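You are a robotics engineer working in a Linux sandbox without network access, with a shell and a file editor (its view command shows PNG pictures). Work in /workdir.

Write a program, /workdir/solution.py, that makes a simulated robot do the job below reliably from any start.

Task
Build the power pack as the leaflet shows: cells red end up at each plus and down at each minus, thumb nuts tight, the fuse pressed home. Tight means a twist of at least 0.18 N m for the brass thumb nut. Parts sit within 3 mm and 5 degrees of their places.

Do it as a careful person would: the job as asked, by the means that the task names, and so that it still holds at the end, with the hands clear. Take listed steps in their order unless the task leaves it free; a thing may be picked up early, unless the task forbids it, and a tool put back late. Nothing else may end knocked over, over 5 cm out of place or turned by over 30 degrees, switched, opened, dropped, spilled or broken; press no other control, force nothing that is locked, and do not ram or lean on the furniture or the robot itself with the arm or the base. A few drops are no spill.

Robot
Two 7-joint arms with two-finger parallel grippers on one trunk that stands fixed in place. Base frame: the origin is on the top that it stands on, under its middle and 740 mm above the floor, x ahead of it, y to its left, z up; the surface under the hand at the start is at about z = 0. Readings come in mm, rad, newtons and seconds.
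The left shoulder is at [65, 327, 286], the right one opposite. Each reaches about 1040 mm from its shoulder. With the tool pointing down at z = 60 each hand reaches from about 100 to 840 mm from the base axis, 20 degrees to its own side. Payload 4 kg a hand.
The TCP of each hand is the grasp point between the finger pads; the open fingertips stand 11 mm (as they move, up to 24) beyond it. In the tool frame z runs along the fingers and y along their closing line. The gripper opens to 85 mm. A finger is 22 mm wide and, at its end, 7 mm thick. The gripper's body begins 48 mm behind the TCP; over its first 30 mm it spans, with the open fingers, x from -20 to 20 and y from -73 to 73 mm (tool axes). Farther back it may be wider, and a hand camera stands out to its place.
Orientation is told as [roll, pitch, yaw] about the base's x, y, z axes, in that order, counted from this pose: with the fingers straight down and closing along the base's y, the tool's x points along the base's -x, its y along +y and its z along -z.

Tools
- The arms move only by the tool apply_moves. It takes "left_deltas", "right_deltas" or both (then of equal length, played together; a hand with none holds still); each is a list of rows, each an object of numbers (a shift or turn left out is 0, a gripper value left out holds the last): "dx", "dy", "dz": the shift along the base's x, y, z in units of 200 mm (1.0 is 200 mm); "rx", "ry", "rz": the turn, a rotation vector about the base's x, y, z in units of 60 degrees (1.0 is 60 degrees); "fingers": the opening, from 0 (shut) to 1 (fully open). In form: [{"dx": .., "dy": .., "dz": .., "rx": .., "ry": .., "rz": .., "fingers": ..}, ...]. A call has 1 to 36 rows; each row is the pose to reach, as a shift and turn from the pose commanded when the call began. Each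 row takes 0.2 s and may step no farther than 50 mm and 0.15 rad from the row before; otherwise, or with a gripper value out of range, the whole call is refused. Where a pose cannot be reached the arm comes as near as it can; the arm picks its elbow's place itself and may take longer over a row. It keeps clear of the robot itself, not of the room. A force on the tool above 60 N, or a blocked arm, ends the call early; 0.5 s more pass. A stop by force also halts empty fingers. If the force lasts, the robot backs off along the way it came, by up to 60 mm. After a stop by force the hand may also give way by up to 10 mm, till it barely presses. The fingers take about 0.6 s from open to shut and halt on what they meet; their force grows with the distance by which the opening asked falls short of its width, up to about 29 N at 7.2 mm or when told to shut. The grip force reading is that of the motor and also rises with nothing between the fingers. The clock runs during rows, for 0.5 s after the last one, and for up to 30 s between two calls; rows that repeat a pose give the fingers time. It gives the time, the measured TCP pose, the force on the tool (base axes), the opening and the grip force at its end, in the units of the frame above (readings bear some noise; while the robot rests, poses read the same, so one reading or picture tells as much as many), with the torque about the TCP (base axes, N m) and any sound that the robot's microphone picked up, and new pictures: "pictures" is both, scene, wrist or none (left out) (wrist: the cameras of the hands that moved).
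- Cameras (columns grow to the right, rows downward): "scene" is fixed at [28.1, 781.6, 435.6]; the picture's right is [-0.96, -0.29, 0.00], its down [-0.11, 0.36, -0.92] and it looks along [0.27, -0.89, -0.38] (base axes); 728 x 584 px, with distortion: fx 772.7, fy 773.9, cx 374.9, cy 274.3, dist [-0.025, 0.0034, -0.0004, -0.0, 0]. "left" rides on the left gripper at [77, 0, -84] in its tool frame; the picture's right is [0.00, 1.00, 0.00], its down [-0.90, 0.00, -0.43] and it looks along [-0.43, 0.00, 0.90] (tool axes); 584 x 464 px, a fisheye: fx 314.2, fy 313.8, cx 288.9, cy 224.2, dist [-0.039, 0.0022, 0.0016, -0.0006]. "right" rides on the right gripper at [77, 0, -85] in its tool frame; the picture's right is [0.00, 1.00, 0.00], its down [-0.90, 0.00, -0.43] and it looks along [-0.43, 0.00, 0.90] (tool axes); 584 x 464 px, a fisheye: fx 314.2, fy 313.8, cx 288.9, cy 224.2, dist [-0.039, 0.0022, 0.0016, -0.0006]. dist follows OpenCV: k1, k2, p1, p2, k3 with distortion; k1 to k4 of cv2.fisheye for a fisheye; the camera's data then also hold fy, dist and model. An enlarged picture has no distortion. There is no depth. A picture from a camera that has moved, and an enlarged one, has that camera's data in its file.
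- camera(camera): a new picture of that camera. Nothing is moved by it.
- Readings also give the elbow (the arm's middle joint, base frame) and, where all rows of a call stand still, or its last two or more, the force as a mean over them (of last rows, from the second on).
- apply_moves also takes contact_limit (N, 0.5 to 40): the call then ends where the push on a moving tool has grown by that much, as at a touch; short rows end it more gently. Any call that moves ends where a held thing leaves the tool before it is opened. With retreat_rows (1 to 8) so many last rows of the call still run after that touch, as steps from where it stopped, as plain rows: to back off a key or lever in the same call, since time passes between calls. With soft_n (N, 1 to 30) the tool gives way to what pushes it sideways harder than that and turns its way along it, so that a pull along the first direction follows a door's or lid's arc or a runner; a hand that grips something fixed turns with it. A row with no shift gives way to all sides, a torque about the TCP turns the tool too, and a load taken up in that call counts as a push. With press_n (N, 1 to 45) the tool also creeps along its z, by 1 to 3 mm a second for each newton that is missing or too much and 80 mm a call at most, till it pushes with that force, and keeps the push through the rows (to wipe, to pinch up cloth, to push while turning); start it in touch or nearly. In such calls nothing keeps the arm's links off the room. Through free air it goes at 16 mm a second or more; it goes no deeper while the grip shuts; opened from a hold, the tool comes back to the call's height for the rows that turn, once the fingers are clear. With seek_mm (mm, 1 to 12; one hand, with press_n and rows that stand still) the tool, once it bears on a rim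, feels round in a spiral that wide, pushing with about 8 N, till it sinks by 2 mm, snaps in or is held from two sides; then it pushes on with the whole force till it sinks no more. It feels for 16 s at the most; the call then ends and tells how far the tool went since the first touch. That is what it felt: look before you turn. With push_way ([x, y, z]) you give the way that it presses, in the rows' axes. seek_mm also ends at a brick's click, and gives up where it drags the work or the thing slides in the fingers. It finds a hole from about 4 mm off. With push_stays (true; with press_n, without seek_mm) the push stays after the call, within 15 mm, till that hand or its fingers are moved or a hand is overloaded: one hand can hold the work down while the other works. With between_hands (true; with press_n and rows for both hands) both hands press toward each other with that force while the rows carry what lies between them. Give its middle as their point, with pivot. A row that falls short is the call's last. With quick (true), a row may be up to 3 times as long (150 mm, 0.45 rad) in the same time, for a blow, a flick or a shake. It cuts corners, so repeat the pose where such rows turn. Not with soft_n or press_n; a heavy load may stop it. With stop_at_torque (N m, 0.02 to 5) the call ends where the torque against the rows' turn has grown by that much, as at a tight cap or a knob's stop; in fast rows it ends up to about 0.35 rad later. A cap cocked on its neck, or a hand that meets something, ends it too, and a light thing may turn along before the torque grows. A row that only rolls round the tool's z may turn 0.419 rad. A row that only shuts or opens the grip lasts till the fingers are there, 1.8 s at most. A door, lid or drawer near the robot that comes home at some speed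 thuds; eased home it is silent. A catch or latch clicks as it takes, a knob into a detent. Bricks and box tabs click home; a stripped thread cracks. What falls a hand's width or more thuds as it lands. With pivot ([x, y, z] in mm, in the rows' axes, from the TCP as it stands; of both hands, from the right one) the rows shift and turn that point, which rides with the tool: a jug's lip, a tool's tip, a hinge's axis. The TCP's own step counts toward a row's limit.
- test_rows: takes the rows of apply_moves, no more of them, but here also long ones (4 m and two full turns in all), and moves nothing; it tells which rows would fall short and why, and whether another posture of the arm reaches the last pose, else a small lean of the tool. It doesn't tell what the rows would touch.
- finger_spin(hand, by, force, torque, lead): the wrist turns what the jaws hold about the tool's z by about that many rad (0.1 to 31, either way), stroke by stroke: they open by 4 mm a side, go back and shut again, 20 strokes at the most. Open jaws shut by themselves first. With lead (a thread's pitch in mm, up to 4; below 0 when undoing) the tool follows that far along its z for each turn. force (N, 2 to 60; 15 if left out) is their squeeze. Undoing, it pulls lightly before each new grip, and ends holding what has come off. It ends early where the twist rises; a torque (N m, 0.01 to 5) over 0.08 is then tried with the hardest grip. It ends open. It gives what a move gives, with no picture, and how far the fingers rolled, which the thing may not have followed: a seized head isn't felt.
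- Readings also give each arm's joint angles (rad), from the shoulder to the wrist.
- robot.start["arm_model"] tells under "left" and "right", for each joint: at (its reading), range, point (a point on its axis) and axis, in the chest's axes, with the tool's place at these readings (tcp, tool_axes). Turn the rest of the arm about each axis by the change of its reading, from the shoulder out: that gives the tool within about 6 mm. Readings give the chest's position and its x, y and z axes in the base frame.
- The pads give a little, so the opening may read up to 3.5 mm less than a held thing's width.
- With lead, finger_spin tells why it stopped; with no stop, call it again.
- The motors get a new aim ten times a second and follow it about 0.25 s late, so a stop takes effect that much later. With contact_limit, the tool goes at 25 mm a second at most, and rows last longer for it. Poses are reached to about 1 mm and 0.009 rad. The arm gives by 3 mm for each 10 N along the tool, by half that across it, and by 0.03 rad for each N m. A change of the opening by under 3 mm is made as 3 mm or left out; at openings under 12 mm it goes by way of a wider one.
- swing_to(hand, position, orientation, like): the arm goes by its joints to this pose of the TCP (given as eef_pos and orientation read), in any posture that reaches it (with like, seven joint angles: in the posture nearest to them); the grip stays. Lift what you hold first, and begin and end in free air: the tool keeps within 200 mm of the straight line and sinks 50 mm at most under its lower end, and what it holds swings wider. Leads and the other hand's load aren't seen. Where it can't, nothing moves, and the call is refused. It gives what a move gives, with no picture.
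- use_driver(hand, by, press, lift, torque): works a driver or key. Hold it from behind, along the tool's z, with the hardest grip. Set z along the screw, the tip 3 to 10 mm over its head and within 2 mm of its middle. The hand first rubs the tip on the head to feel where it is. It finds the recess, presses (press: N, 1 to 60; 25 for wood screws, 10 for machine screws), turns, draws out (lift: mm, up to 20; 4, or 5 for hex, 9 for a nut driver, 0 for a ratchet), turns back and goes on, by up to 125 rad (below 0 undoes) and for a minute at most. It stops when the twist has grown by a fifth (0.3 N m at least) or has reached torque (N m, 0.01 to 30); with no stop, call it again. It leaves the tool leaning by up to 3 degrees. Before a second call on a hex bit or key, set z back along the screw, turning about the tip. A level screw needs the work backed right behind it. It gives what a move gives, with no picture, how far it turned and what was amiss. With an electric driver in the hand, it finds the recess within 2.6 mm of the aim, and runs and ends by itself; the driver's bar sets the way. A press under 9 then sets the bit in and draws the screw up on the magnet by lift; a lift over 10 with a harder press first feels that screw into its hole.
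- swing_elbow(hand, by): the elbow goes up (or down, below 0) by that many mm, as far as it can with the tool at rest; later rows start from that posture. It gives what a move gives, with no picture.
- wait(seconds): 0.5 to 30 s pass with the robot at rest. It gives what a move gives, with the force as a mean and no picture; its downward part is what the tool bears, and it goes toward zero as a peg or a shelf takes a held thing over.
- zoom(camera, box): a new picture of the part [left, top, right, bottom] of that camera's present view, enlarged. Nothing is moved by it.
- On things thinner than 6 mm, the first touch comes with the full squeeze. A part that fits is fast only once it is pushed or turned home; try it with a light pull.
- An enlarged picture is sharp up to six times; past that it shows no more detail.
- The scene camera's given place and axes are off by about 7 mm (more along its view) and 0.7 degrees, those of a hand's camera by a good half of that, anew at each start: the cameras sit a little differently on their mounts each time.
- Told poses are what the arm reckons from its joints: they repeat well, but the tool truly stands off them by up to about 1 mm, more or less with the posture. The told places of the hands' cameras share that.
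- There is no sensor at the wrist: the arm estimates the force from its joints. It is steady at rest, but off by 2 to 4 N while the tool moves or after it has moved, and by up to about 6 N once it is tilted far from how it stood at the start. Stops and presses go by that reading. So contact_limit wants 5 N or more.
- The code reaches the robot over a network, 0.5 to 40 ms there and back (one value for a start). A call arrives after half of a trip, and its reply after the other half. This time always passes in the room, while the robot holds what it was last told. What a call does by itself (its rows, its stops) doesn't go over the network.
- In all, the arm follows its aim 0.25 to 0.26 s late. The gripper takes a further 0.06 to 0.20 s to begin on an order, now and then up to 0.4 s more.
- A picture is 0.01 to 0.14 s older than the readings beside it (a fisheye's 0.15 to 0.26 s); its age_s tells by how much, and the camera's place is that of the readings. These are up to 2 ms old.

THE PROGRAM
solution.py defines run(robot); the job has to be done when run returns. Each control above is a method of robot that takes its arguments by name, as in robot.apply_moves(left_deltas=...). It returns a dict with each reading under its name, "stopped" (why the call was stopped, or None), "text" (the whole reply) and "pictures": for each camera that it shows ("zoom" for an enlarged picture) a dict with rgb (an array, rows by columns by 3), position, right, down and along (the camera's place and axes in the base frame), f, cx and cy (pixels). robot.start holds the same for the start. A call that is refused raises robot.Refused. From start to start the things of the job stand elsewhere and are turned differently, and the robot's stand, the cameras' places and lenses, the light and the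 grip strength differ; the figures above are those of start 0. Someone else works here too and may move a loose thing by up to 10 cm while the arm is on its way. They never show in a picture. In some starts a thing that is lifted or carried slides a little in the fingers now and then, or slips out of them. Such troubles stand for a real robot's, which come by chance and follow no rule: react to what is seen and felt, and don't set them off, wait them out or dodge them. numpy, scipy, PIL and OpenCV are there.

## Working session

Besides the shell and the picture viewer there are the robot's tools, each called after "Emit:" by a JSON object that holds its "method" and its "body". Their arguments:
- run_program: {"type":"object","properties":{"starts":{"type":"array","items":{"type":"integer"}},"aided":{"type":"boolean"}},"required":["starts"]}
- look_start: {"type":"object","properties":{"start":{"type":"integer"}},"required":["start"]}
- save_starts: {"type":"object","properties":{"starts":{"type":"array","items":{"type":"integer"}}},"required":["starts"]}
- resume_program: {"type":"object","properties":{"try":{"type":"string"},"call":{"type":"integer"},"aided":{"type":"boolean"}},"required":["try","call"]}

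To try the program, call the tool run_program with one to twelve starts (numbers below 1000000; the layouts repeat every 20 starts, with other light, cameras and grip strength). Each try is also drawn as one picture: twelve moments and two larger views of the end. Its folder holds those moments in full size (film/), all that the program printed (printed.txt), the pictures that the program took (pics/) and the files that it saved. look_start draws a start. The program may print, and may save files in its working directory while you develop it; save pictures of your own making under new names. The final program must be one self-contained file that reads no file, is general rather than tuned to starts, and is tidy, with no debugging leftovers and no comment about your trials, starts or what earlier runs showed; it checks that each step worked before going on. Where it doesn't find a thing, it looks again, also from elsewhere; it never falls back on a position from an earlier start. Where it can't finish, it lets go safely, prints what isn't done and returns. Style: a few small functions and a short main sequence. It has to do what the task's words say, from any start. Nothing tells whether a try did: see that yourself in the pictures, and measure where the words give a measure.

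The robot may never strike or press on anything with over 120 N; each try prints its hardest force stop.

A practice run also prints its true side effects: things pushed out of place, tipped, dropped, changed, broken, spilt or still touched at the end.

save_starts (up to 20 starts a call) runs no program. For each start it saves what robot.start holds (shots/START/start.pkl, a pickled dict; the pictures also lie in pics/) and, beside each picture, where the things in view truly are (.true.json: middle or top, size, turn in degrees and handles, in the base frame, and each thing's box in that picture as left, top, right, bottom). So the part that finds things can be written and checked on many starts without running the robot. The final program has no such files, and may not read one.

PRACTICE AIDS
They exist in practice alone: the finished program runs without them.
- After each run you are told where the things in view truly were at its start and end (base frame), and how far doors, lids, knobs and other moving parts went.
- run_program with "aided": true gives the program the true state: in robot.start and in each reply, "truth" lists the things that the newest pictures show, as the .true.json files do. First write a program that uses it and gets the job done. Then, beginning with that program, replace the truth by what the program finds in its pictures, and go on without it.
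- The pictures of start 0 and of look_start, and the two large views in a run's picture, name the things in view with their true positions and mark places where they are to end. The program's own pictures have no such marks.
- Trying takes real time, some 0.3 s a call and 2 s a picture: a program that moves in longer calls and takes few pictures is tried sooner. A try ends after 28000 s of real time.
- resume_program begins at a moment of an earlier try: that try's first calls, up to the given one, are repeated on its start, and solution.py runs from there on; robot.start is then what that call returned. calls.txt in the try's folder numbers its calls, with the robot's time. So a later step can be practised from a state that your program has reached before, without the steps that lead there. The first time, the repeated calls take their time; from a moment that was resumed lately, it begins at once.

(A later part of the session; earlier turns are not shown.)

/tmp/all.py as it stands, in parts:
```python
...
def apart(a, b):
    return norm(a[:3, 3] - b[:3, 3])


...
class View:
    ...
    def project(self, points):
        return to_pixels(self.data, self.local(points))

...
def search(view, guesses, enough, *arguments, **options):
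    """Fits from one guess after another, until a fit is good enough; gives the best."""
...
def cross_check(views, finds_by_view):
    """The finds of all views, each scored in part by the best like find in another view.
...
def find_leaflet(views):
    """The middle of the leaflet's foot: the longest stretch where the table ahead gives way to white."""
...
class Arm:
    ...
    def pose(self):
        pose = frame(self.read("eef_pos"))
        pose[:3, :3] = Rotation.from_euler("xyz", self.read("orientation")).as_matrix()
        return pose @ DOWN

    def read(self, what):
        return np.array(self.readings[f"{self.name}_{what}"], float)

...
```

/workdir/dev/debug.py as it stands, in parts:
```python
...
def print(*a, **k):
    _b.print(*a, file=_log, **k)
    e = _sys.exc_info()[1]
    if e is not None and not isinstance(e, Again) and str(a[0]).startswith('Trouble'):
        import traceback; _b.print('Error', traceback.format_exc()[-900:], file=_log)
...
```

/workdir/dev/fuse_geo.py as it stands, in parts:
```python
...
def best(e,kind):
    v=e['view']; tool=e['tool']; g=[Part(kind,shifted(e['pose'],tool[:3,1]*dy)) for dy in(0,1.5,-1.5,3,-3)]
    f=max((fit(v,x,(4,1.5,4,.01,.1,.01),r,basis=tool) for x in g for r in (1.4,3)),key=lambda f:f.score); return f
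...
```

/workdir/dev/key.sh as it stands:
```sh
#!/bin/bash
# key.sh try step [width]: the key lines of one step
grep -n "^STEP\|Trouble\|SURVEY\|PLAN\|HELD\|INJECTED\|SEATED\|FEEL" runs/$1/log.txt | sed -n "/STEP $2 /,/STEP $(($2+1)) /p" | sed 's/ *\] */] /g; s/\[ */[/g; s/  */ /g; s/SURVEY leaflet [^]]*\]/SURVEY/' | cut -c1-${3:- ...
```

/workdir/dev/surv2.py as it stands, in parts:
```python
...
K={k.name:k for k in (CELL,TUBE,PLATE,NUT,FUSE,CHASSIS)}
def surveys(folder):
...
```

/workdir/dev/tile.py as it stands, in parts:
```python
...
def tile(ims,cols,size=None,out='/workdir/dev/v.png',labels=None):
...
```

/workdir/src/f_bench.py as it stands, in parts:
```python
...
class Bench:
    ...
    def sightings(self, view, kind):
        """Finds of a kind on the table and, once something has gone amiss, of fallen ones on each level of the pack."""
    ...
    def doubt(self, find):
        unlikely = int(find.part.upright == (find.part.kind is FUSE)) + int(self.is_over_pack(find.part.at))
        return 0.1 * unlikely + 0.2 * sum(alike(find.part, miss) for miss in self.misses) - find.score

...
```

```bash
cd /workdir && python3 - <<'E'
import glob,re,collections
H=collections.defaultdict(list)
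for f in sorted(glob.glob('runs/0[3-5]*/log.txt')):
    L=open(f).read().split('\n'); last=None
    for i,l in enumerate(L):
        if 'FEEL left' in l: last=float(l.split()[-1])
        if 'SEATED' in l and last is not None:
            k=l.split()[1]; 
            H[k].append((last,f[5:-8],'True' in l)); last=None
for k,v in H.items():
    a=sorted(v,reverse=True); print(k,len(v),[(x,n[:3]+n[9:],int(ok)) for x,n,ok in a[:12]], 'median',a[len(a)//2][0])
E
sed -n 519,527p runs/050_start230/log.txt | cut -c1-250; ls runs/050_start223/film
```

```text
cell 646 [(3.8, '03056', 1), (3.6, '03775', 1), (3.6, '03049', 1), (3.4, '041109', 1), (3.2, '03859', 1), (3.2, '03759', 1), (3.1, '03859', 1), (3.1, '03778', 1), (3.0, '03778', 1), (2.9, '03869', 1), (2.9, '03775', 1), (2.8, '041111', 1)] median 1.3
spacer 138 [(14.9, '050223', 1), (3.8, '03045', 1), (3.4, '041103', 1), (3.1, '03042', 1), (2.9, '041117', 1), (2.9, '03050', 1), (2.8, '03775', 1), (2.8, '03056', 1), (2.8, '03043', 1), (2.6, '049206', 1), (2.6, '042121', 1), (2.6, '03866', 1)] median 1.9
contact 73 [(8.0, '041111', 1), (3.8, '03748', 1), (3.5, '050220', 1), (3.5, '049213', 1), (3.5, '03753', 1), (3.4, '049214', 1), (3.3, '041109', 1), (3.3, '03857', 1), (3.3, '03775', 1), (3.2, '050222', 1), (3.2, '049209', 1), (3.2, '042131', 1)] median 2.9
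thumb 285 [(5.7, '050238', 1), (4.6, '049219', 0), (3.7, '03861', 1), (3.2, '03766', 1), (3.2, '03754', 1), (2.9, '049206', 1), (2.8, '049209', 1), (2.7, '049218', 1), (2.7, '049214', 1), (2.7, '042121', 1), (2.7, '041113', 1), (2.7, '03047', 1)] median 0.3
fuse 74 [(10.0, '050238', 1), (9.1, '049214', 1), (9.0, '03748', 1), (8.9, '050222', 0), (7.6, '03766', 1), (6.4, '041117', 1), (6.4, '03864', 1), (6.0, '049215', 1), (5.8, '050228', 1), (5.8, '050221', 1), (5.8, '045121', 1), (5.7, '041108', 1)] median 5.1
  PLAN cell [198.41 -23.23  40.5 ] [197.3  -24.16  40.33] ('left', 2.73, 'lean', 0, 0) 7.1s 
  #243 417.8 l apply n1  p[197.7 -22.9 134.2] o[-0.2 -0.2 59.8] F[ 0.2  0.1 -0.5] M[-0.04  0.09  0.13] w30.7/0.0 q[ 1.3  0.4  0.1  2.  -0.   0.8  0.9]
  #244 418.7 l apply n2  p[198.7 -23.6 133.9] o[-0.2 -0.2 61.2] F[-0.6 -0.5 -0.1] M[ 0.08 -0.05  0.3 ] w30.7/0.0 q[ 1.3  0.4  0.1  2.  -0.1  0.8  0.9]
  #245 419.5 l apply n1  p[198.3 -23.9 101.4] o[-0.1 -0.2 61.2] F[-0.5 -0.4  0.5] M[0.01 0.02 0.12] w30.7/0.1 q[ 1.3  0.5  0.1  2.  -0.1  0.7  0.9]
  #246 420.9 l apply n3 {'contact_limit': 7} p[198.9 -23.9  89.1] o[-0.2 -0.2 61.2] F[ 0.6 -0.2  0.7] M[-0.05  0.05  0.18] w30.7/0.7 q[ 1.3  0.5  0.1  2.  -0.1  0.6  0.9] stopped in row 3 (left hand): F changed by as much as was asked; the commanded 
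  #247 421.8 l apply n2 {'contact_limit': 7} p[198.6 -24.5  88.9] o[-0.4 -0.2 61.5] F[ 1.4 -0.5  1.2] M[-0.09  0.23  0.2 ] w30.7/0.1 q[ 1.3  0.5  0.1  2.  -0.1  0.6  0.9] stopped in row 2 (left hand): F changed by as much as was asked; the commanded 
  FEEL left 10.0
  #248 422.6 l apply n1  p[198.6 -23.1  89.2] o[-0.4 -0.2 61.5] F[ 1.3 -0.8  0.2] M[-0.07  0.27  0.17] w30.7/0.1 q[ 1.3  0.5  0.1  2.  -0.1  0.6  0.9]
Trouble: the fingers did not close on the cell.
00_0s.png
01_54s.png
02_94s.png
03_196s.png
04_326s.png
05_502s.png
06_724s.png
07_1049s.png
08_1317s.png
09_1636s.png
10_1941s.png
11_2398s.png
```

```bash
cd /workdir && cat dev/best.py dev/tile.py dev/off.py dev/surv2.py; sed -n 685,751p runs/050_start223/log.txt | grep fit | cut -c1-120
```

```text
"""best.py try line...: the overlay of the best fit in the block of fits that ends before each log line"""
import sys,re
L=open(f'/workdir/runs/{sys.argv[1]}/log.txt').read().split('\n')
for n in sys.argv[2:]:
    i=int(n)-1; fs=[]
    while not re.match(r'  fit\d',L[i]): i-=1
    while not L[i].startswith('  #'):
        m=re.match(r'  fit(\d+) (.*?) s=([\d.]+)',L[i]); i-=1
        if m and m[2]!='hub': fs.append((float(m[3]),int(m[1]),m[2]))
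    fs=[f for f in fs if f[2]==fs[0][2]]
    print(f'/workdir/runs/{sys.argv[1]}/fit{max(fs)[1]:03d}.jpg')
import sys,cv2,numpy as np
def tile(ims,cols,size=None,out='/workdir/dev/v.png',labels=None):
    h=max(i.shape[0] for i in ims); w=max(i.shape[1] for i in ims)
    o=[]
    for k,i in enumerate(ims):
        c=np.zeros((h,w,3),np.uint8); c[:i.shape[0],:i.shape[1]]=i
        if size: c=cv2.resize(c,(size,int(size*h/w)),interpolation=cv2.INTER_AREA)
        if labels: cv2.putText(c,str(labels[k]),(4,16),0,0.55,(0,255,255),1,cv2.LINE_AA)
        o.append(c)
    while len(o)%cols: o.append(np.zeros_like(o[0]))
    cv2.imwrite(out,np.vstack([np.hstack(o[r:r+cols]) for r in range(0,len(o),cols)]))
if __name__=='__main__':
    cols=int(sys.argv[1]); size=int(sys.argv[2]) or None
    tile([cv2.imread(f) for f in sys.argv[3:]],cols,size,labels=[f.split('/')[-1][:-4] for f in sys.argv[3:]])
"""offline harness: loads the sources without running"""
import glob,pickle,json,sys,os,time
import numpy as np
np.set_printoptions(suppress=True, precision=2, linewidth=200)
src=''.join(open(f).read() for f in sorted(glob.glob('/workdir/src/[a-z]_*.py')))
open('/tmp/all.py','w').write(src)
exec(compile(src,'/tmp/all.py','exec'))
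class Fake:
    class Refused(Exception): pass
    def __init__(s,n): s.start=pickle.load(open(f'/workdir/shots/{n}/start.pkl','rb'))
    def camera(s,camera): return {'pictures':s.start['pictures']}
def load_pic(path):
    d=json.load(open(path+'.json')); d['rgb']=cv2.imread(path+'.png')[:,:,::-1]
    return d
NOMINAL=axes((77,0,-84.5),unit([-.9,0,-.43]),unit([-.43,0,.9]))
def pic_view(pic,mount):
    told=axes(pic["position"], unit(pic["down"]), unit(pic["along"]))
    return View(pic,told@inv(NOMINAL),NOMINAL@mount if norm(mount[:3,3])<30 else mount)
"""all surveys of a try, redone offline"""
exec(open('/workdir/dev/off.py').read())
import re
K={k.name:k for k in (CELL,TUBE,PLATE,NUT,FUSE,CHASSIS)}
def surveys(folder):
    L=open(folder+'/log.txt').read().split('\n'); steps_=[]; 
    for l in L:
        if l.startswith('STEP'): s=int(l.split()[1])
        if l.startswith('SURVEY'): steps_.append((max(s,1),l))
    names=sorted(glob.glob(folder+'/pics/*.json'),key=lambda p:int(os.path.basename(p).split('_')[0])); run=[]; groups=[]
    for n in names[3:]:
        k=os.path.basename(n)[:-5].split('_')[1]
        run=run+[n] if k in('left','right') and json.load(open(n))['position'][2]>340 else []
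        ks=[os.path.basename(r)[:-5].split('_')[1] for r in run[-6:]]
        if len(ks)==6 and len(set(ks[:3]))==1 and len(set(ks[3:]))==1 and ks[0]!=ks[3]: groups.append(run[-6:]); run=[]
    for i,(g,(s,l)) in enumerate(zip(groups,steps_)):
        st=pickle.load(open(folder+'/step%02d.pkl'%s,'rb')); mounts={'left':st['arms'][0][0],'right':st['arms'][1][0]}; views=[]
        for n in g:
            v=pic_view(load_pic(n[:-5]),mounts[os.path.basename(n)[:-5].split('_')[1]])
            tool=v.tool; views.append(v.behind(apply(tool,hand_blocks(84)[:5]),60))
        b=Bench.__new__(Bench); b.chassis=Part(CHASSIS,st['chassis'][1]); b.fitted=[(K[k],x) for k,x in st['fitted']]; b.misses=[]; b.surveys=i+1; b.loose=[]
        yield b,views,s,l
def report(b,views):
    t=time.time(); b.leaflet=find_leaflet(views); b.loose=[]; out=[]
    for kind,needed in NEEDED.items():
        missing=needed-sum(f is kind for f,_ in b.fitted)
        if not missing: continue
        finds=cross_check(views,[b.sightings(v,kind) for v in views]); row=[]
        for f in sorted(finds,key=b.doubt):
            if missing>-1 and b.is_vacant(f.part):
                missing-=1
                if missing>=0: b.loose.append(f.part)
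                row.append('%s%d,%d,%d%s %.2f'%('|| ' if missing<0 else '',*f.part.at,'-ud'[round(f.part.pose[2,2])],-b.doubt(f)))
        out.append(kind.name[:4]+': '+'; '.join(row[-2:]))
    return '  '.join(out)+' %.0fs'%(time.time()-t)
if __name__=='__main__':
    for f in sys.argv[1:]:
        for b,views,s,l in surveys(f): print(f[-6:],s,report(b,views),flush=True)
  fit406 chassis s=0.97 at[388.72 -32.5    0.55] d[ 0.47 -0.21 -0.01] turn[-0.2 -0.1 -0.1] z[-0. -0.  1.]
  fit407 chassis s=0.89 at[388.71 -31.41   0.23] d[-0.01  1.09 -0.32] turn[ 0.2 -0.1  0. ] z[-0. -0.  1.]
  fit408 spacer tube s=0.95 at[ 337.37 -321.02   43.85] d[-0.13 -1.02  1.55] turn[ 0.   0.  -0.7] z[ 0. -0.  1.]
  fit409 spacer tube s=0.95 at[ 336.54 -321.4    42.3 ] d[0.02 0.08 0.  ] turn[ 0.  -0.  -2.1] z[ 0. -0.  1.]
  fit410 spacer tube s=0.92 at[ 337.64 -320.87   44.44] d[0.28 0.16 0.59] turn[-0.1  0.3  0.3] z[0.01 0.   1.  ]
  fit411 spacer tube s=0.95 at[ 337.35 -321.03   43.82] d[1.85 0.97 1.52] turn[ 0.   0.  -0.5] z[ 0. -0.  1.]
  fit412 spacer tube s=0.95 at[ 336.6 -321.5   42.3] d[ 0.08 -0.01  0.  ] turn[ 0.  -0.  -7.2] z[ 0. -0.  1.]
  fit413 spacer tube s=0.92 at[ 337.64 -320.86   44.44] d[0.3  0.17 0.62] turn[-0.1  0.3  0.2] z[0.01 0.   1.  ]
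  fit414 spacer tube s=0.36 at[ 321.33 -331.34   15.08] d[1.83 0.66 0.08] turn[0.  0.  2.7] z[ 0.84  0.54 -0.  ]
  fit415 spacer tube s=0.36 at[ 321.34 -331.34   15.1 ] d[1.84 0.66 0.1 ] turn[ 0.   0.  -5.8] z[ 0.84  0.54 -0.  ]
  fit416 spacer tube s=0.38 at[ 319.77 -329.12   14.82] d[ 0.27  2.88 -0.18] turn[-0.  -0.   3.4] z[ 0.91  0.42 -0.  ]
  fit417 spacer tube s=0.36 at[ 321.74 -331.09   14.77] d[-0.76  0.91 -0.23] turn[ 0.  -0.   2.8] z[0.84 0.54 0.  ]
  fit418 spacer tube s=0.41 at[ 321.57 -328.29   15.2 ] d[0.57 1.11 0.2 ] turn[ 0.  -0.  -5.2] z[0.91 0.42 0.  ]
  fit419 spacer tube s=0.38 at[ 319.73 -329.14   14.77] d[ 1.73  0.26 -0.23] turn[-0.  -0.  -5.2] z[0.91 0.42 0.  ]
  fit420 spacer tube s=0.38 at[ 318.56 -329.68   13.86] d[ 2.06  2.32 -1.14] turn[ 0.  -0.  -5.2] z[0.91 0.42 0.  ]
  fit421 spacer tube s=0.35 at[ 319.96 -332.23   13.82] d[ 1.96  2.37 -1.18] turn[ 0.  -0.   2.7] z[0.84 0.54 0.  ]
  fit422 spacer tube s=0.36 at[ 321.3  -331.36   15.05] d[0.3  3.24 0.05] turn[0.  0.  2.7] z[ 0.84  0.54 -0.  ]
  fit423 spacer tube s=0.41 at[ 321.43 -328.35   15.  ] d[-0.03 -0.01  0.  ] turn[ 0. -0. -0.] z[0.91 0.42 0.  ]
  fit424 spacer tube s=0.41 at[ 321.78 -328.19   15.43] d[0.21 0.1  0.23] turn[-0.  0. -0.] z[ 0.91  0.42 -0.  ]
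  fit425 spacer tube s=0.37 at[ 321.47 -331.25   15.01] d[1.97 0.75 0.01] turn[-0.1  0.7  2.7] z[ 0.84  0.54 -0.01]
  fit426 spacer tube s=0.84 at[ 337.01 -321.6   147.33] d[ 0.1   0.16 -0.12] turn[ 0.1  0.1 -0.1] z[-0. -0.  1.]
  fit427 chassis s=0.96 at[389.13 -31.25   0.49] d[0.42 0.16 0.26] turn[-0.1  0.1 -0. ] z[ 0. -0.  1.]
  fit428 spacer tube s=0.77 at[450.47  -2.86 152.39] d[ 0.01 -0.   -0.06] turn[ 0.2  0.1 -0.1] z[ 0.01 -0.01  1.  ]
  fit429 chassis s=0.85 at[389.19 -31.51   0.73] d[ 0.06 -0.26  0.24] turn[-0.1 -0.2  0.1] z[-0. -0.  1.]
  fit430 chassis s=0.53 at[412.17 -20.78   1.06] d[0.33 0.17 0.22] turn[-0.3  0.3  0. ] z[0. 0. 1.]
  fit431 chassis s=0.46 at[367.06 -41.83   1.03] d[0.53 0.25 0.4 ] turn[-0.1  0.1 -0. ] z[-0.  0.  1.]
  fit432 spacer tube s=0.68 at[450.96  -2.79  39.32] d[0.31 0.01 0.  ] turn[1.1 0.3 0.5] z[ 0.   -0.02  1.  ]
STEP 10 fit_tube  real 1636
```

```bash
cd /workdir && python3 dev/tile.py 3 480 runs/050_start223/fit406.jpg runs/050_start223/fit407.jpg runs/050_start223/fit427.jpg runs/050_start223/fit429.jpg runs/050_start223/fit432.jpg $(python3 dev/best.py 050_start230 519)
```

```text
(no output)
```

View /workdir/dev/v.png

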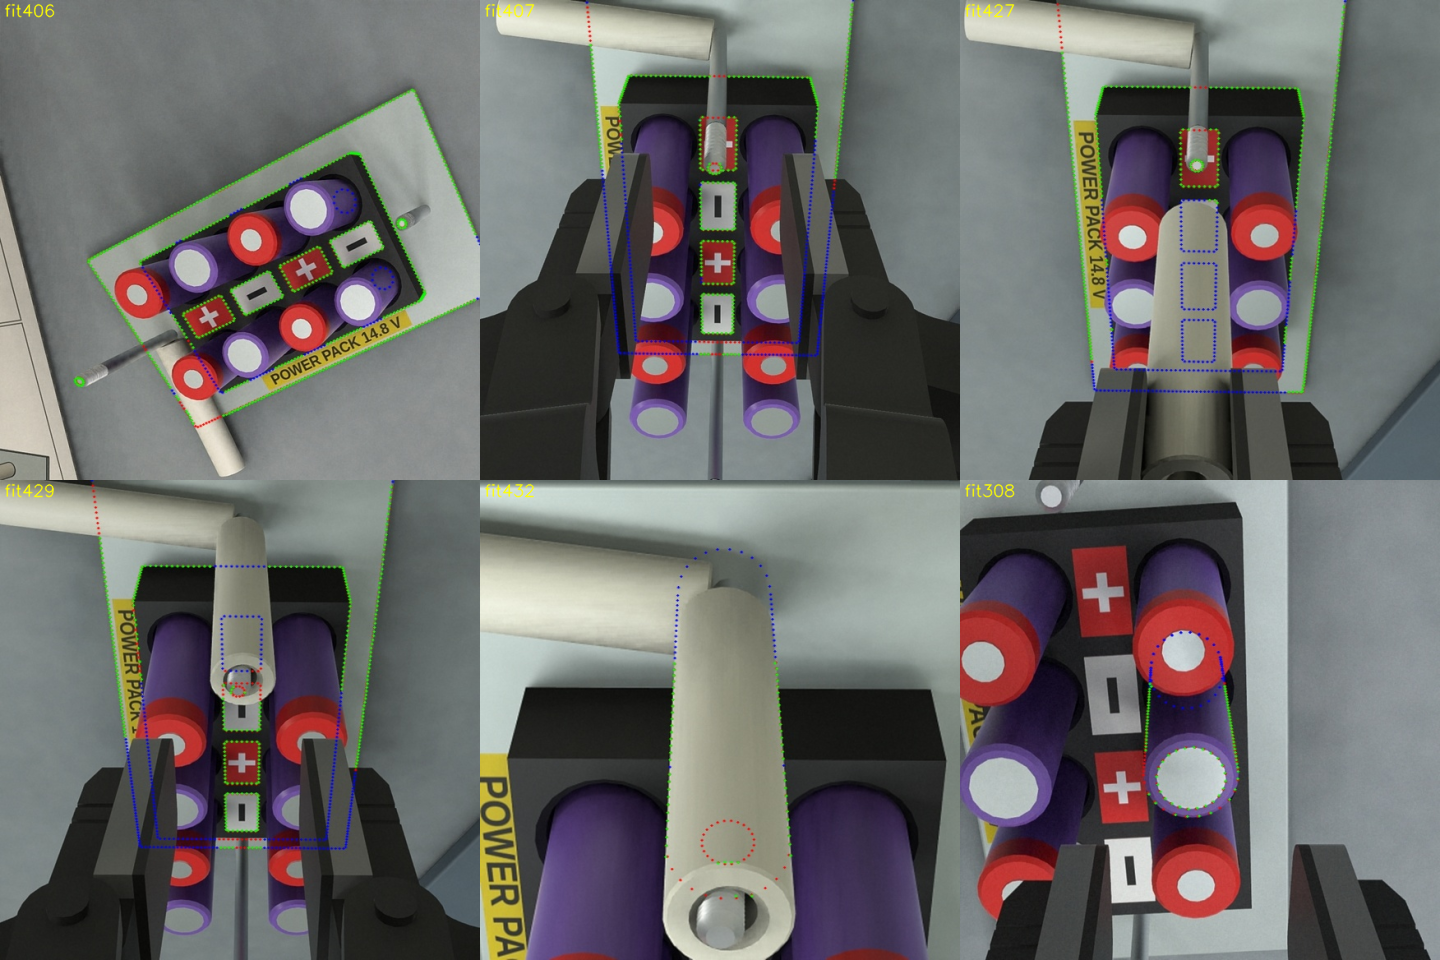

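```bash
cd /workdir && cat > dev/t223.py <<'E'
exec(open('/workdir/dev/surv2.py').read().split("if __name__")[0])
D,kind,step,at=sys.argv[1],{k.name[:4]:k for k in K.values()}[sys.argv[2]],int(sys.argv[3]),np.array(eval(sys.argv[4]),float)
for b,views,s,l in surveys(D):
    if s!=step: continue
    b.leaflet=find_leaflet(views); fs=[b.sightings(v,kind) for v in views]
    for v,f in zip(views,fs):
        print('view',v.at,[(x.part.at.astype(int).tolist(),round(x.part.pose[2,2]),round(float(x.score),2)) for x in sorted(f,key=lambda x:-x.score) if norm((x.part.at-at)[:2])<16][:3], 'best',[(x.part.at.astype(int).tolist(),round(float(x.score),2)) for x in sorted(f,key=lambda x:-x.score)[:1]])
    finds=sorted(cross_check(views,fs),key=b.doubt); seen=[]
    for f in finds:
        if all(apart(f.part.pose,g.part.pose)>20 for g in seen): seen.append(f)
        if len(seen)>6: break
    print([(f.part.at.astype(int).tolist(),round(f.part.pose[2,2]),round(float(f.score),2),round(float(-b.doubt(f)),2)) for f in seen])
    from tile import tile
    ims=[]
    for v in views:
        u=v.project(at).astype(int); im=cv2.copyMakeBorder(v.data['rgb'][:,:,::-1].copy(),400,400,400,400,0); u=np.clip(u,-300,800)+400
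        ims.append(cv2.resize(im[u[1]-70:u[1]+70,u[0]-70:u[0]+70],(300,300)))
    tile(ims,6); break
E
PYTHONPATH=dev python3 dev/t223.py runs/050_start223 spac 9 "(439,32,11)"
```

```text
Traceback (most recent call last):
  File "/workdir/dev/t223.py", line 1, in <module>
    exec(open('/workdir/dev/surv2.py').read().split("if __name__")[0])
    ~~~~^^^^^^^^^^^^^^^^^^^^^^^^^^^^^^^^^^^^^^^^^^^^^^^^^^^^^^^^^^^^^^
  File "<string>", line 2, in <module>
  File "<string>", line 7, in <module>
  File "/tmp/all.py", line 11, in <module>
    import cv2
ModuleNotFoundError: No module named 'cv2'
```

View /workdir/dev/v.png

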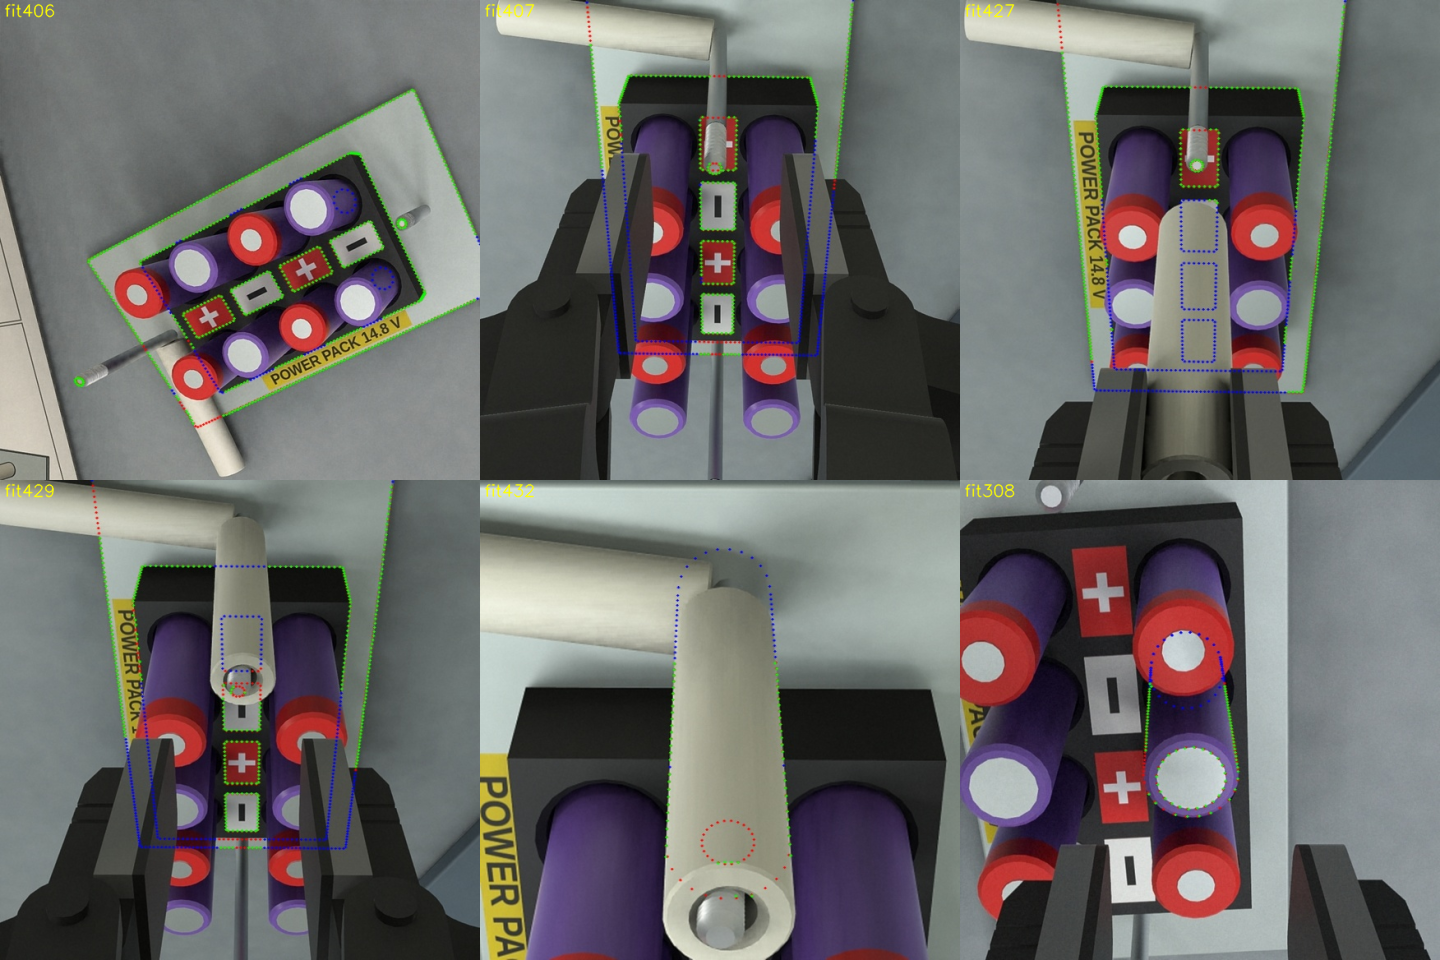

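```bash
cd /workdir && python3 dev/t223.py runs/050_start223 spac 9 "(439,32,11)"
```

```text
view [363.6   37.16 354.81] [([440, 32, 15], 0, 0.56), ([435, 32, 34], 0, 0.52), ([440, 35, 15], 0, 0.47)] best [([455, -272, 15], 0.79)]
view [299.97 329.99 353.99] [([447, 35, 15], 0, 0.2), ([450, 37, 15], 0, 0.12), ([447, 40, 34], 0, 0.12)] best [([257, 302, 42], 0.58)]
view [307.75 175.54 354.41] [] best [([187, 330, 15], 0.6)]
view [361.53 -34.26 354.39] [([440, 32, 15], 0, 0.62), ([437, 25, 34], 0, 0.57), ([442, 32, 15], 0, 0.51)] best [([337, -322, 42], 0.84)]
view [ 301.6  -324.14  354.67] [] best [([337, -322, 42], 0.81)]
view [ 308.11 -179.    354.59] [] best [([337, -320, 42], 0.88)]
[([337, -320, 42], 1, 0.86, 0.86), ([202, -197, 15], 0, 0.78, 0.68), ([415, -272, 15], 0, 0.76, 0.66), ([455, -272, 15], 0, 0.76, 0.66), ([200, -217, 15], 0, 0.76, 0.66), ([415, -237, 15], 0, 0.66, 0.56), ([437, -297, 15], 0, 0.66, 0.56)]
```

```bash
cd /workdir && cp dev/v.png /tmp/a.png && python3 dev/t223.py runs/050_start223 spac 9 "(202,-197,15)" >/dev/null; cp dev/v.png /tmp/b.png; python3 dev/t223.py runs/050_start223 spac 9 "(415,-272,15)" >/dev/null; python3 - <<'E'
import cv2,numpy as np,subprocess
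a=np.vstack([cv2.imread(f) for f in ('/tmp/a.png','/tmp/b.png','dev/v.png')])
f=subprocess.check_output('python3 dev/best.py 050_start223 906',shell=True).decode().strip(); c=cv2.imread(f); c=cv2.resize(c,(600,600)); 
a=cv2.resize(a,(1200,600),interpolation=cv2.INTER_AREA); cv2.imwrite('dev/v.png',np.hstack([a,c]))
E
```

```text
(no output)
```

View /workdir/dev/v.png

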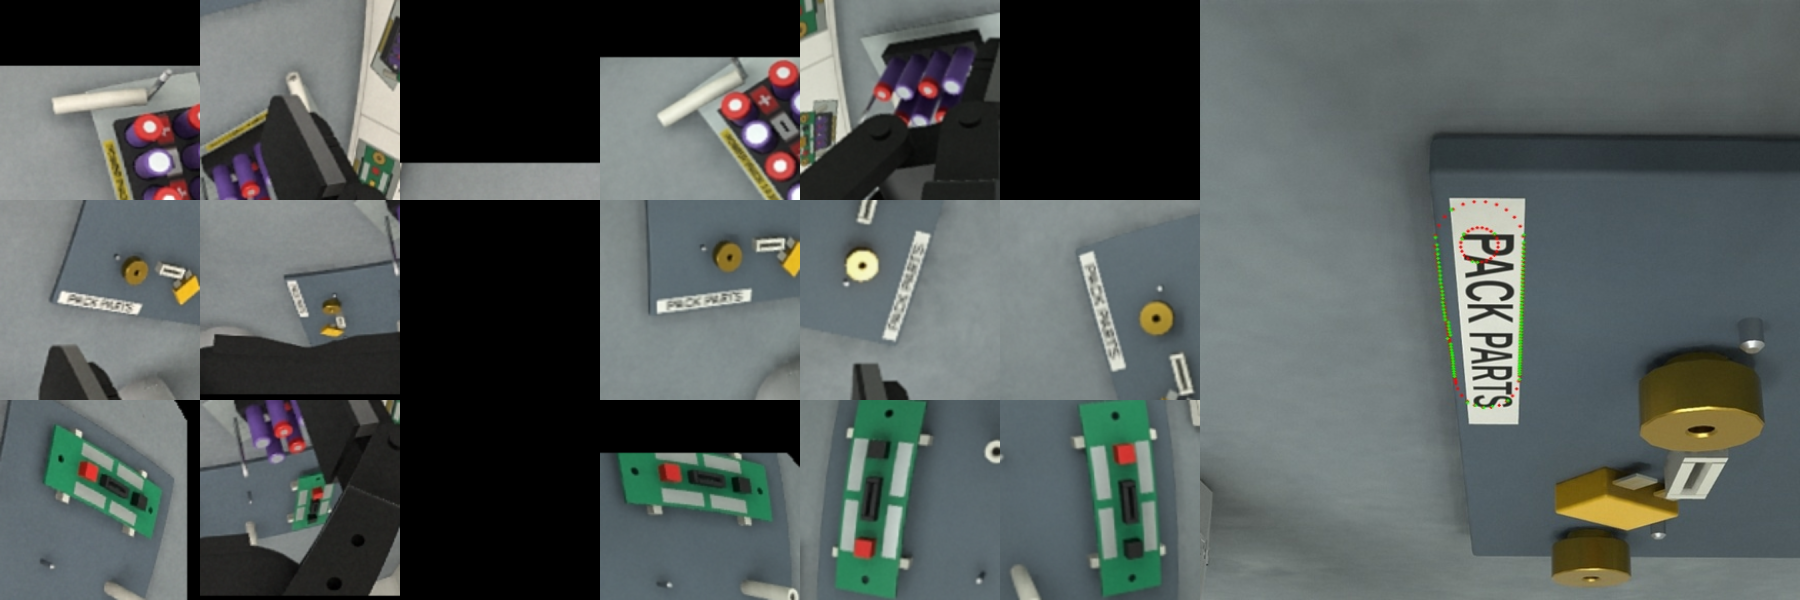

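```bash
cd /workdir && dev/key.sh 050_start222 14 150 | grep -v "FEEL\|PLAN" | head -30; awk '/^STEP 14/{f=1} /^STEP 15/{f=0} f' runs/050_start222/log.txt | grep -v "^  fit\|RED" | tail -22 | cut -c1-230 | sed 's/ M\[[^]]*\]//; s/ q\[[^]]*\]//; s/  */ /g'; echo; dev/key.sh 050_start231 11 110 | grep -v "FEEL\|HELD" | head -50
```

```text
1469:STEP 14 fit_fuse real 3595
1557: HELD fuse s=0.69 d [-0.24 0.22 -0.03] turn [-0.1 -0. 0.1] 
1647: HELD fuse s=0.03 d [0.77 -0.01 0.59] turn [0. 0. -0.] 
1648:Trouble: the fuse is not in the fingers as it was.
1660:SURVEY spots 52 [('fuse', 400, 20, 0)] 
1735: HELD fuse s=0.80 d [0.12 0.09 0.39] turn [-0.1 0.1 0.1] 
1739: INJECTED: the held thing left the tool fuse hover [253.2 -56.68 151.19] w 0.0
1740:Trouble: injected drop.
1752:SURVEY spots 23 [('fuse', 257, -72, 0)] 
1932:Trouble: the fingers did not close on the fuse.
1947:SURVEY spots 37 [('fuse', 265, -70, 1)] 
1959: SEATED fuse False at [267.78 -73.01 97.67] up truth yellow fuse [269.0, -74.0, 97.0] 3
1960:Trouble: the fuse is not in its seat.
1975:SURVEY spots 24 [('fuse', 270, -70, 1)] 
1987: SEATED fuse True at [268.41 -73.54 97.98] up truth yellow fuse [269.0, -73.0, 95.0] 2
1988:STEP 15 clear_away real 4107
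Trouble: the fuse is not in its seat.
 #976 2236.4 r apply n1 p[267.3 -72.6 171.1] o[ -0.3 0.3 -109. ] F[1.2 0.8 0.4] w63.8/0.0
 #977 2237.4 r apply n2 p[267.1 -73. 186.6] o[ -0.3 0.4 -109. ] F[ 0.5 -0.2 -0.9] w63.8/0.1
 #978 2238.5 r apply n1 p[267. -73.1 186.6] o[ -0.3 0.3 -109. ] F[ 0.9 -0.2 -0.9] w85.1/0.1
 #979 2239.9 r apply n4 p[289.5 -0.4 269.2] o[ 0.2 0. -90.6] F[-0.4 2.4 -1.2] w84.7/0.1
 #984 2244.2 r apply n7 p[292. -19.8 268.7] o[ 0. 0.1 -133.9] F[0.5 1.5 0.7] w84.7/0.0
 #987 2248.1 r apply n11 p[ 292.4 -250. 269. ] o[ -0.1 -0.1 157.5] F[0.7 2.2 0.4] w84.7/0.0
 #990 2254.5 r apply n24 p[ 292.2 -249.5 269.1] o[ 0.2 -0.2 -47.8] F[1.6 0.4 1.2] w85.1/0.0
 #993 2262.4 r apply n31 p[ 164.3 -599.9 329.3] o[ -0.2 0.1 108.9] F[ 2.3 1. -0.7] w84.7/0.0
 #994 2267.1 l apply n21 p[291.8 19.3 268.7] o[ 0.1 -0.3 134.2] F[ 0.1 1.3 -2.2] w85.1/0.0
 #997 2271.0 l apply n11 p[291.9 249.3 269. ] o[ 0.3 -0.3 -157.5] F[-0.2 -1.7 -0.5] w85.1/0.0
 #1000 2277.4 l apply n24 p[292.2 249.8 269. ] o[ 0.3 -0.1 47.7] F[ 0.4 -1.7 -1.3] w85.1/0.0
SURVEY leaflet [516. -32. 0.] spots 24 [('fuse', 270, -70, 1)]
 #1003 2301.0 l apply n10 p[267.5 -73.3 166.5] o[ 0.7 -0.2 41.1] F[ 0.7 -1. -3.4] w85.1/0.0
 #1006 2303.7 l apply n1 p[267.3 -73.3 166.9] o[ 0.7 -0.2 41.1] F[ 0.4 -1.2 -2.6] w0.0/21.2
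 #1007 2304.4 l apply n1 p[267.4 -74. 143.2] o[ 0.6 -0.2 41. ] F[ 1.4 -0.2 -2.1] w0.0/21.4
 #1008 2305.2 l apply n1 p[268.9 -72.8 144.6] o[ 0. -0.1 41. ] F[ 1. -1.3 -2.4] w0.0/21.3
 #1009 2307.6 l apply n8 {'contact_limit': 30} p[272.8 -75.4 134.4] o[-0.9 0.5 41.2] F[-0.4 0.2 -0.2] w0.0/21.4 stopped in row 8 (left hand): F changed by as much as wa
 #1010 2308.9 l apply n4 p[267.2 -73.8 171.8] o[ 0.1 0.4 40.7] F[-0.5 0.2 -3.1] w0.0/21.6
 #1011 2309.6 l apply n1 p[268.5 -73.8 172. ] o[ 0. -0.1 41.2] F[ 0.2 -0.7 -2.5] w0.0/20.9
 #1012 2311.0 l apply n1 p[268.5 -73.8 171.8] o[ 0. -0.1 41.2] F[ 0.1 -0.7 -2.6] w60.4/0.0
 SEATED fuse True at [268.41 -73.54 97.98] up truth yellow fuse [269.0, -73.0, 95.0] 2

854:STEP 11 install contact plate real 1655
858: PLAN contact plate [430. -292. 12.] [214.79 -22.52 77.13] ('right', 2.39, 'lean', 0, 0) 4.4s 
867: PLAN contact plate [422.7 -292.5 24.08] [214.79 -22.52 77.13] ('right', 1.35, 'lean', 0, 0) 1.7s 
881: INJECTED: the held thing left the tool contact plate side [270.07 -56.87 147.03] w 0.0
882:Trouble: injected drop.
896:SURVEY spots 50 [('cont', 270, -52, 1), ('fuse', 210, -265, 0), ('thum', 195, -312, 1), ('thum', 207, -162
897: PLAN contact plate [270. -52. 12.] [214.51 -22.56 76.37] None 0.3s 
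898: PLAN contact plate [270. -52. 12.] [360. -80. 8.] None 0.2s 
899:Trouble: no contact plate is within reach.
920:SURVEY spots 49 [('cont', 270, -52, 1), ('fuse', 207, -265, 0), ('thum', 195, -312, 1), ('thum', 205, -162
921: PLAN contact plate [270. -52. 12.] [214.94 -22.97 76.71] None 0.1s 
922: PLAN contact plate [270. -52. 12.] [360. -80. 8.] None 0.2s 
923:Trouble: no contact plate is within reach.
938:SURVEY spots 49 [('cont', 270, -52, 1), ('fuse', 207, -265, 0), ('thum', 195, -312, 1), ('thum', 205, -162
939: PLAN contact plate [270. -52. 12.] [214.7 -22.75 76.29] None 0.2s 
940: PLAN contact plate [270. -52. 12.] [360. -80. 8.] None 0.1s 
941:Trouble: no contact plate is within reach.
966:SURVEY spots 49 [('cont', 270, -56, 1), ('fuse', 210, -265, 0), ('thum', 197, -312, 1), ('thum', 207, -162
967: PLAN contact plate [270. -56. 12.] [214.75 -22.63 76.86] None 0.1s 
968: PLAN contact plate [270. -56. 12.] [360. -80. 8.] None 0.1s 
969:Trouble: no contact plate is within reach.
984:SURVEY spots 30 [('cont', 282, -32, 1), ('fuse', 207, -265, 0), ('thum', 197, -315, 1), ('thum', 207, -162
985: PLAN contact plate [282. -32. 12.] [214.8 -22.65 76.34] None 0.2s 
986: PLAN contact plate [282. -32. 12.] [360. -80. 8.] None 0.2s 
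987:Trouble: no contact plate is within reach.
1008:SURVEY spots 50 [('cont', 270, -52, 1), ('fuse', 207, -265, 0), ('thum', 197, -312, 1), ('thum', 207, -16
1009: PLAN contact plate [270. -52. 12.] [214.96 -22.24 77.02] None 0.2s 
1010: PLAN contact plate [270. -52. 12.] [360. -80. 8.] None 0.1s 
1011:Trouble: no contact plate is within reach.
1026:SURVEY spots 48 [('cont', 270, -52, 1), ('fuse', 207, -265, 0), ('thum', 195, -312, 1), ('thum', 205, -16
1027: PLAN contact plate [270. -52. 12.] [214.81 -22.61 76.41] None 0.1s 
1028: PLAN contact plate [270. -52. 12.] [360. -80. 8.] None 0.1s 
1029:Trouble: no contact plate is within reach.
1050:SURVEY spots 34 [('cont', 282, -32, 1), ('fuse', 210, -265, 0), ('thum', 197, -315, 1), ('thum', 207, -16
1051: PLAN contact plate [282. -32. 12.] [214.99 -22.53 76.64] None 0.0s 
1052: PLAN contact plate [282. -32. 12.] [360. -80. 8.] None 0.0s 
1053:Trouble: no contact plate is within reach.
1068:SURVEY spots 51 [('cont', 282, -32, 1), ('fuse', 207, -265, 0), ('thum', 197, -312, 1), ('thum', 207, -16
1069: PLAN contact plate [282. -32. 12.] [215.04 -22.74 76.62] None 0.1s 
1070: PLAN contact plate [282. -32. 12.] [360. -80. 8.] None 0.0s 
1071:Trouble: no contact plate is within reach.
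1094:SURVEY spots 47 [('cont', 274, -52, 1), ('fuse', 207, -265, 0), ('thum', 195, -312, 1), ('thum', 205, -16
1095: PLAN contact plate [274. -52. 12.] [214.98 -22.77 76.76] ('right', 9.92, 'lean', 10, 10) 6.7s 
1120: PLAN contact plate [268.22 -55.15 7.08] [214.98 -22.77 76.76] ('right', 8.41, 'lean', 11, 10) 1.5s 
1146: SEATED contact plate True at [214.7 -23.93 77.19] up truth contact plate [214.0, -24.0, 81.0] 0
1147:STEP 12 fit_nut real 4197
```

```bash
cd /workdir && sed -n 1752,1959p runs/050_start222/log.txt | grep -v "^  fit\|RED" | cut -c1-330 | sed 's/ M\[[^]]*\]//; s/ q\[[^]]*\]//; s/  */ /g; s/stopped in row/STOP/; s/changed by as much as was asked; the commanded pose now lies on the row.s way//' | cut -c1-190; ls runs/050_start222/fit*.jpg | tail -2;  python3 dev/tile.py 3 480 $(python3 dev/best.py 050_start222 1927 1959 1987)
```

```text
SURVEY leaflet [516. -48. 0.] spots 23 [('fuse', 257, -72, 0)]
 PLAN fuse [257.5 -72.5 101.4] [267.87 -73.37 96.89] ('left', 12.69, 'lean', 50, 40) 6.9s 
 #927 2140.2 l apply n26 p[291.7 -39.7 146. ] o[ -0.1 -50.2 -135.1] F[ 2.6 -0.7 -0.7] w38.0/0.0
 PLAN fuse [242.84 -86.73 102.88] [267.87 -73.37 96.89] ('left', 2.73, 'lean', 8, 20) 2.4s 
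 #931 2149.6 l apply n1 p[291.6 -39.5 146.1] o[ 0. -50.2 -135.2] F[ 2.6 -0.7 -0.8] w41.0/0.1
 #932 2153.6 l apply n17 p[231.8 -88. 169.7] o[ -7. 3.5 136.5] F[ 0.9 -0.4 -2.5] w41.0/0.1
 #933 2154.3 l apply n1 p[235.3 -86.7 143.8] o[ -7. 3.5 136.5] F[-0.6 -0.8 -1. ] w41.0/0.0
 #934 2155.7 l apply n3 {'contact_limit': 7} p[236.6 -86.3 134.4] o[ -7.1 3.5 136.5] F[-0.9 0. 0.1] w41.0/0.1 STOP 3 (left hand): F changed by as much as was asked; the commanded pose now li
 #935 2156.8 l apply n2 {'contact_limit': 7} p[236.9 -86.6 133.9] o[ -7.1 3.8 136.1] F[ 0.8 -0.3 -1.5] w41.0/0.1 STOP 2 (left hand): F changed by as much as was asked; the commanded pose now
 FEEL left 8.9
 #936 2157.6 l apply n1 p[237. -86.6 133.8] o[ -7. 3.8 136.1] F[ 1. -0.3 -1.5] w41.0/0.0
Trouble: the fingers did not close on the fuse.
 #937 2158.3 l apply n1 p[237. -86.6 133.8] o[ -7. 3.8 136.1] F[ 0.9 -0.3 -1.5] w45.2/0.2
 #938 2159.2 l apply n2 p[236.5 -86.2 149.4] o[ -7. 3.8 136.1] F[ 0.1 -1.8 -3. ] w45.2/0.1
 #939 2160.4 l apply n1 p[236.5 -86.3 149.4] o[ -7. 3.8 136.1] F[ 0.2 -1.8 -2.8] w85.1/0.0
 #940 2162.5 l apply n8 p[289.1 0.4 269.1] o[ 0.1 -0.1 90.5] F[ 0.3 -1. -0.8] w85.1/0.1
 #945 2168.5 l apply n15 p[251.2 20.3 269.3] o[ 0.1 -0.3 -177.7] F[ 0.7 -1.6 -0.9] w85.1/0.1
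 #948 2172.3 l apply n11 p[251.5 250.6 269.2] o[ 0.2 -0.2 -107.6] F[ 0.1 -1.8 -3.8] w85.1/0.0
 #951 2178.8 l apply n24 p[251.7 250.2 269.1] o[ 0. 0.1 97.4] F[ 1.5 0.1 -1.5] w85.1/0.0
 #954 2185.2 l apply n24 p[164.4 600. 329.5] o[ 0.2 -0.2 -108.8] F[ 1. -1.6 -2. ] w85.1/0.0
 #955 2189.4 r apply n18 p[251.6 -19.5 269.9] o[ 0.5 0. 177.9] F[1.2 0.4 1. ] w84.7/0.1
 #958 2193.2 r apply n11 p[ 251.3 -250.8 269.5] o[ 0. 0.1 107.9] F[ 0.4 0.2 -0.2] w84.7/0.0
 #961 2199.7 r apply n24 p[ 252. -250.1 269.7] o[ 0.4 0. -97.2] F[-0.2 1.6 1.9] w84.7/0.0
SURVEY leaflet [516. -20. 0.] spots 37 [('fuse', 265, -70, 1)]
 #964 2225.1 r apply n6 p[268. -73. 168.3] o[ -0.2 0.2 -108.8] F[ 1.2 0.6 -1. ] w84.7/0.0
 #967 2227.9 r apply n1 p[268.1 -73.4 168.4] o[ -0.2 0.3 -108.8] F[ 1.1 0.7 -1. ] w0.0/18.6
 #968 2228.7 r apply n1 p[267.8 -73.2 144.2] o[ -0.2 0.2 -108.8] F[2.9 2.1 2.5] w0.0/18.9
 #969 2230.8 r apply n8 {'contact_limit': 30} p[270.8 -68.4 136.6] o[ -0.1 1.4 -109. ] F[1. 0.5 6.1] w0.0/18.9 STOP 8 (right hand): F changed by as much as was asked; the commanded pose now 
 #970 2231.9 r apply n3 p[267.4 -72.8 171.4] o[ -0.3 0.3 -109. ] F[1.3 0.8 0.5] w0.0/18.7
 #971 2233.2 r apply n1 p[267.3 -72.6 171.1] o[ -0.3 0.3 -109. ] F[1.1 0.7 0.5] w60.0/0.0
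 SEATED fuse False at [267.78 -73.01 97.67] up truth yellow fuse [269.0, -74.0, 97.0] 3
runs/050_start222/fit998.jpg
runs/050_start222/fit999.jpg
```

View /workdir/dev/v.png

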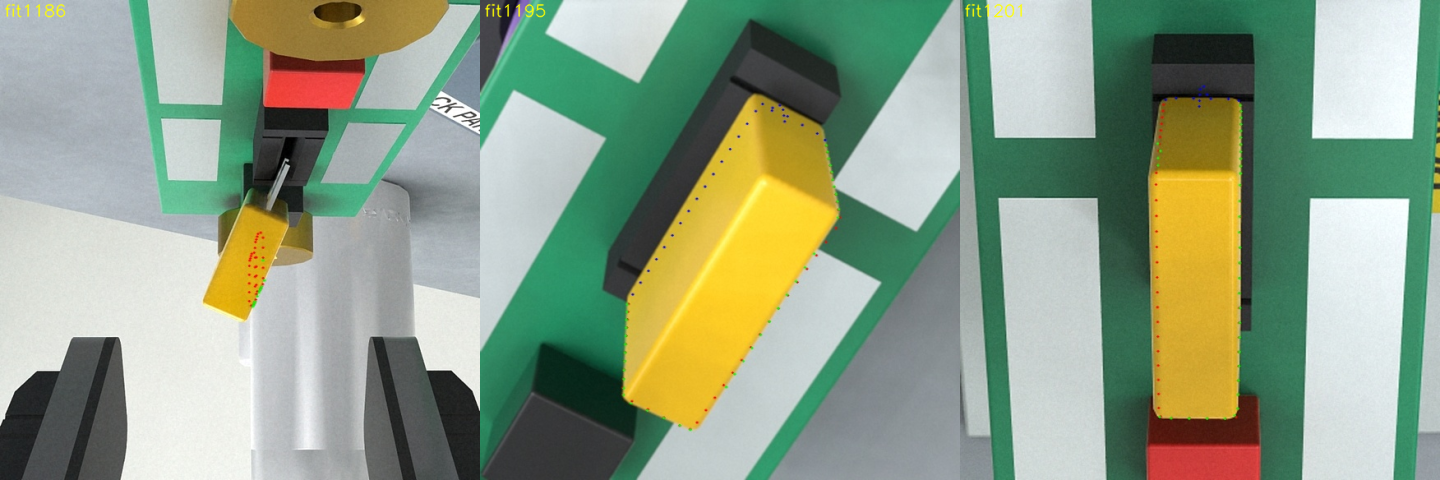

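```bash
cd /workdir && python3 - <<'E'
import glob,re
import numpy as np
rows=[]
for f in sorted(glob.glob('runs/0[4-5]*/log.txt')):
    L=open(f).read().split('\n'); snapped=False
    for i,l in enumerate(L):
        if l.startswith('STEP') or 'INJECTED' in l: snapped=False
        if "'contact_limit': 24" in l: snapped='snap' in l
        if "'contact_limit': 30" in l:
            p=lambda s:np.array(re.search(r'p\[(.*?)\]',s)[1].split(),float)
            s=next((x for x in L[i:i+40] if 'SEATED fuse' in x),'')
            rows.append((f[5:-8],int(snapped),'snap' in l,(p(l)-p(L[i-1])+[0,0,12]).round(1),s.split('fuse')[-1]))
print(len(rows)); a=np.array([r[3] for r in rows if r[1]]); print('snapped before: z',np.percentile(a[:,2],[0,10,50,90,100]),'side',np.percentile(np.hypot(a[:,0],a[:,1]),[0,50,90,100]))
for r in rows:
    if not r[1]: print(*r)
E
grep -h "'contact_limit': 30" runs/050_start2{22,20,38}/log.txt | cut -c150-420
```

```text
42
snapped before: z [-1.5  -1.25 -0.5   0.35  0.8 ] side [0.28284271 0.84242683 1.45919449 1.80277564]
047_start125 0 True [ 1.1 -0.4 -0.5]  [330.0, -44.0, 93.0] 0
050_start222 0 False [3.  4.8 4.4]  [269.0, -74.0, 97.0] 3
050_start222 0 False [ 3.9 -2.6  1.8]  [269.0, -73.0, 95.0] 2
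050_start234 0 False [-3.6 -4.7 10.9]  [348.0, -95.0, 99.0] 32
050_start234 0 True [ 0.2 -2.3 -0.9]  [340.0, -94.0, 93.0] 0
050_start238 0 True [ 0.6 -0.3 -1.7]  [159.0, 40.0, 93.0] 0
  0.   2.1 -0.   0.7  0.4] stopped in row 8 (right hand): F changed by as much as was asked; the commanded pose now lies on the row's line, as far along as the tool got
0.3  1.8 -0.2  0.9  1.5] stopped in row 8 (left hand): F changed by as much as was asked; the commanded pose now lies on the row's line, as far along as the tool got
  0.1  1.9 -0.1  0.8 -2.2] stopped in row 8 (right hand): F changed by as much as was asked; the commanded pose now lies on the row's line, as far along as the tool got
  2.2  0.   0.6  0.4] heard: snap stopped in row 7 (left hand): F changed by as much as was asked; the commanded pose now lies on the row's line, as far along as the tool got
```

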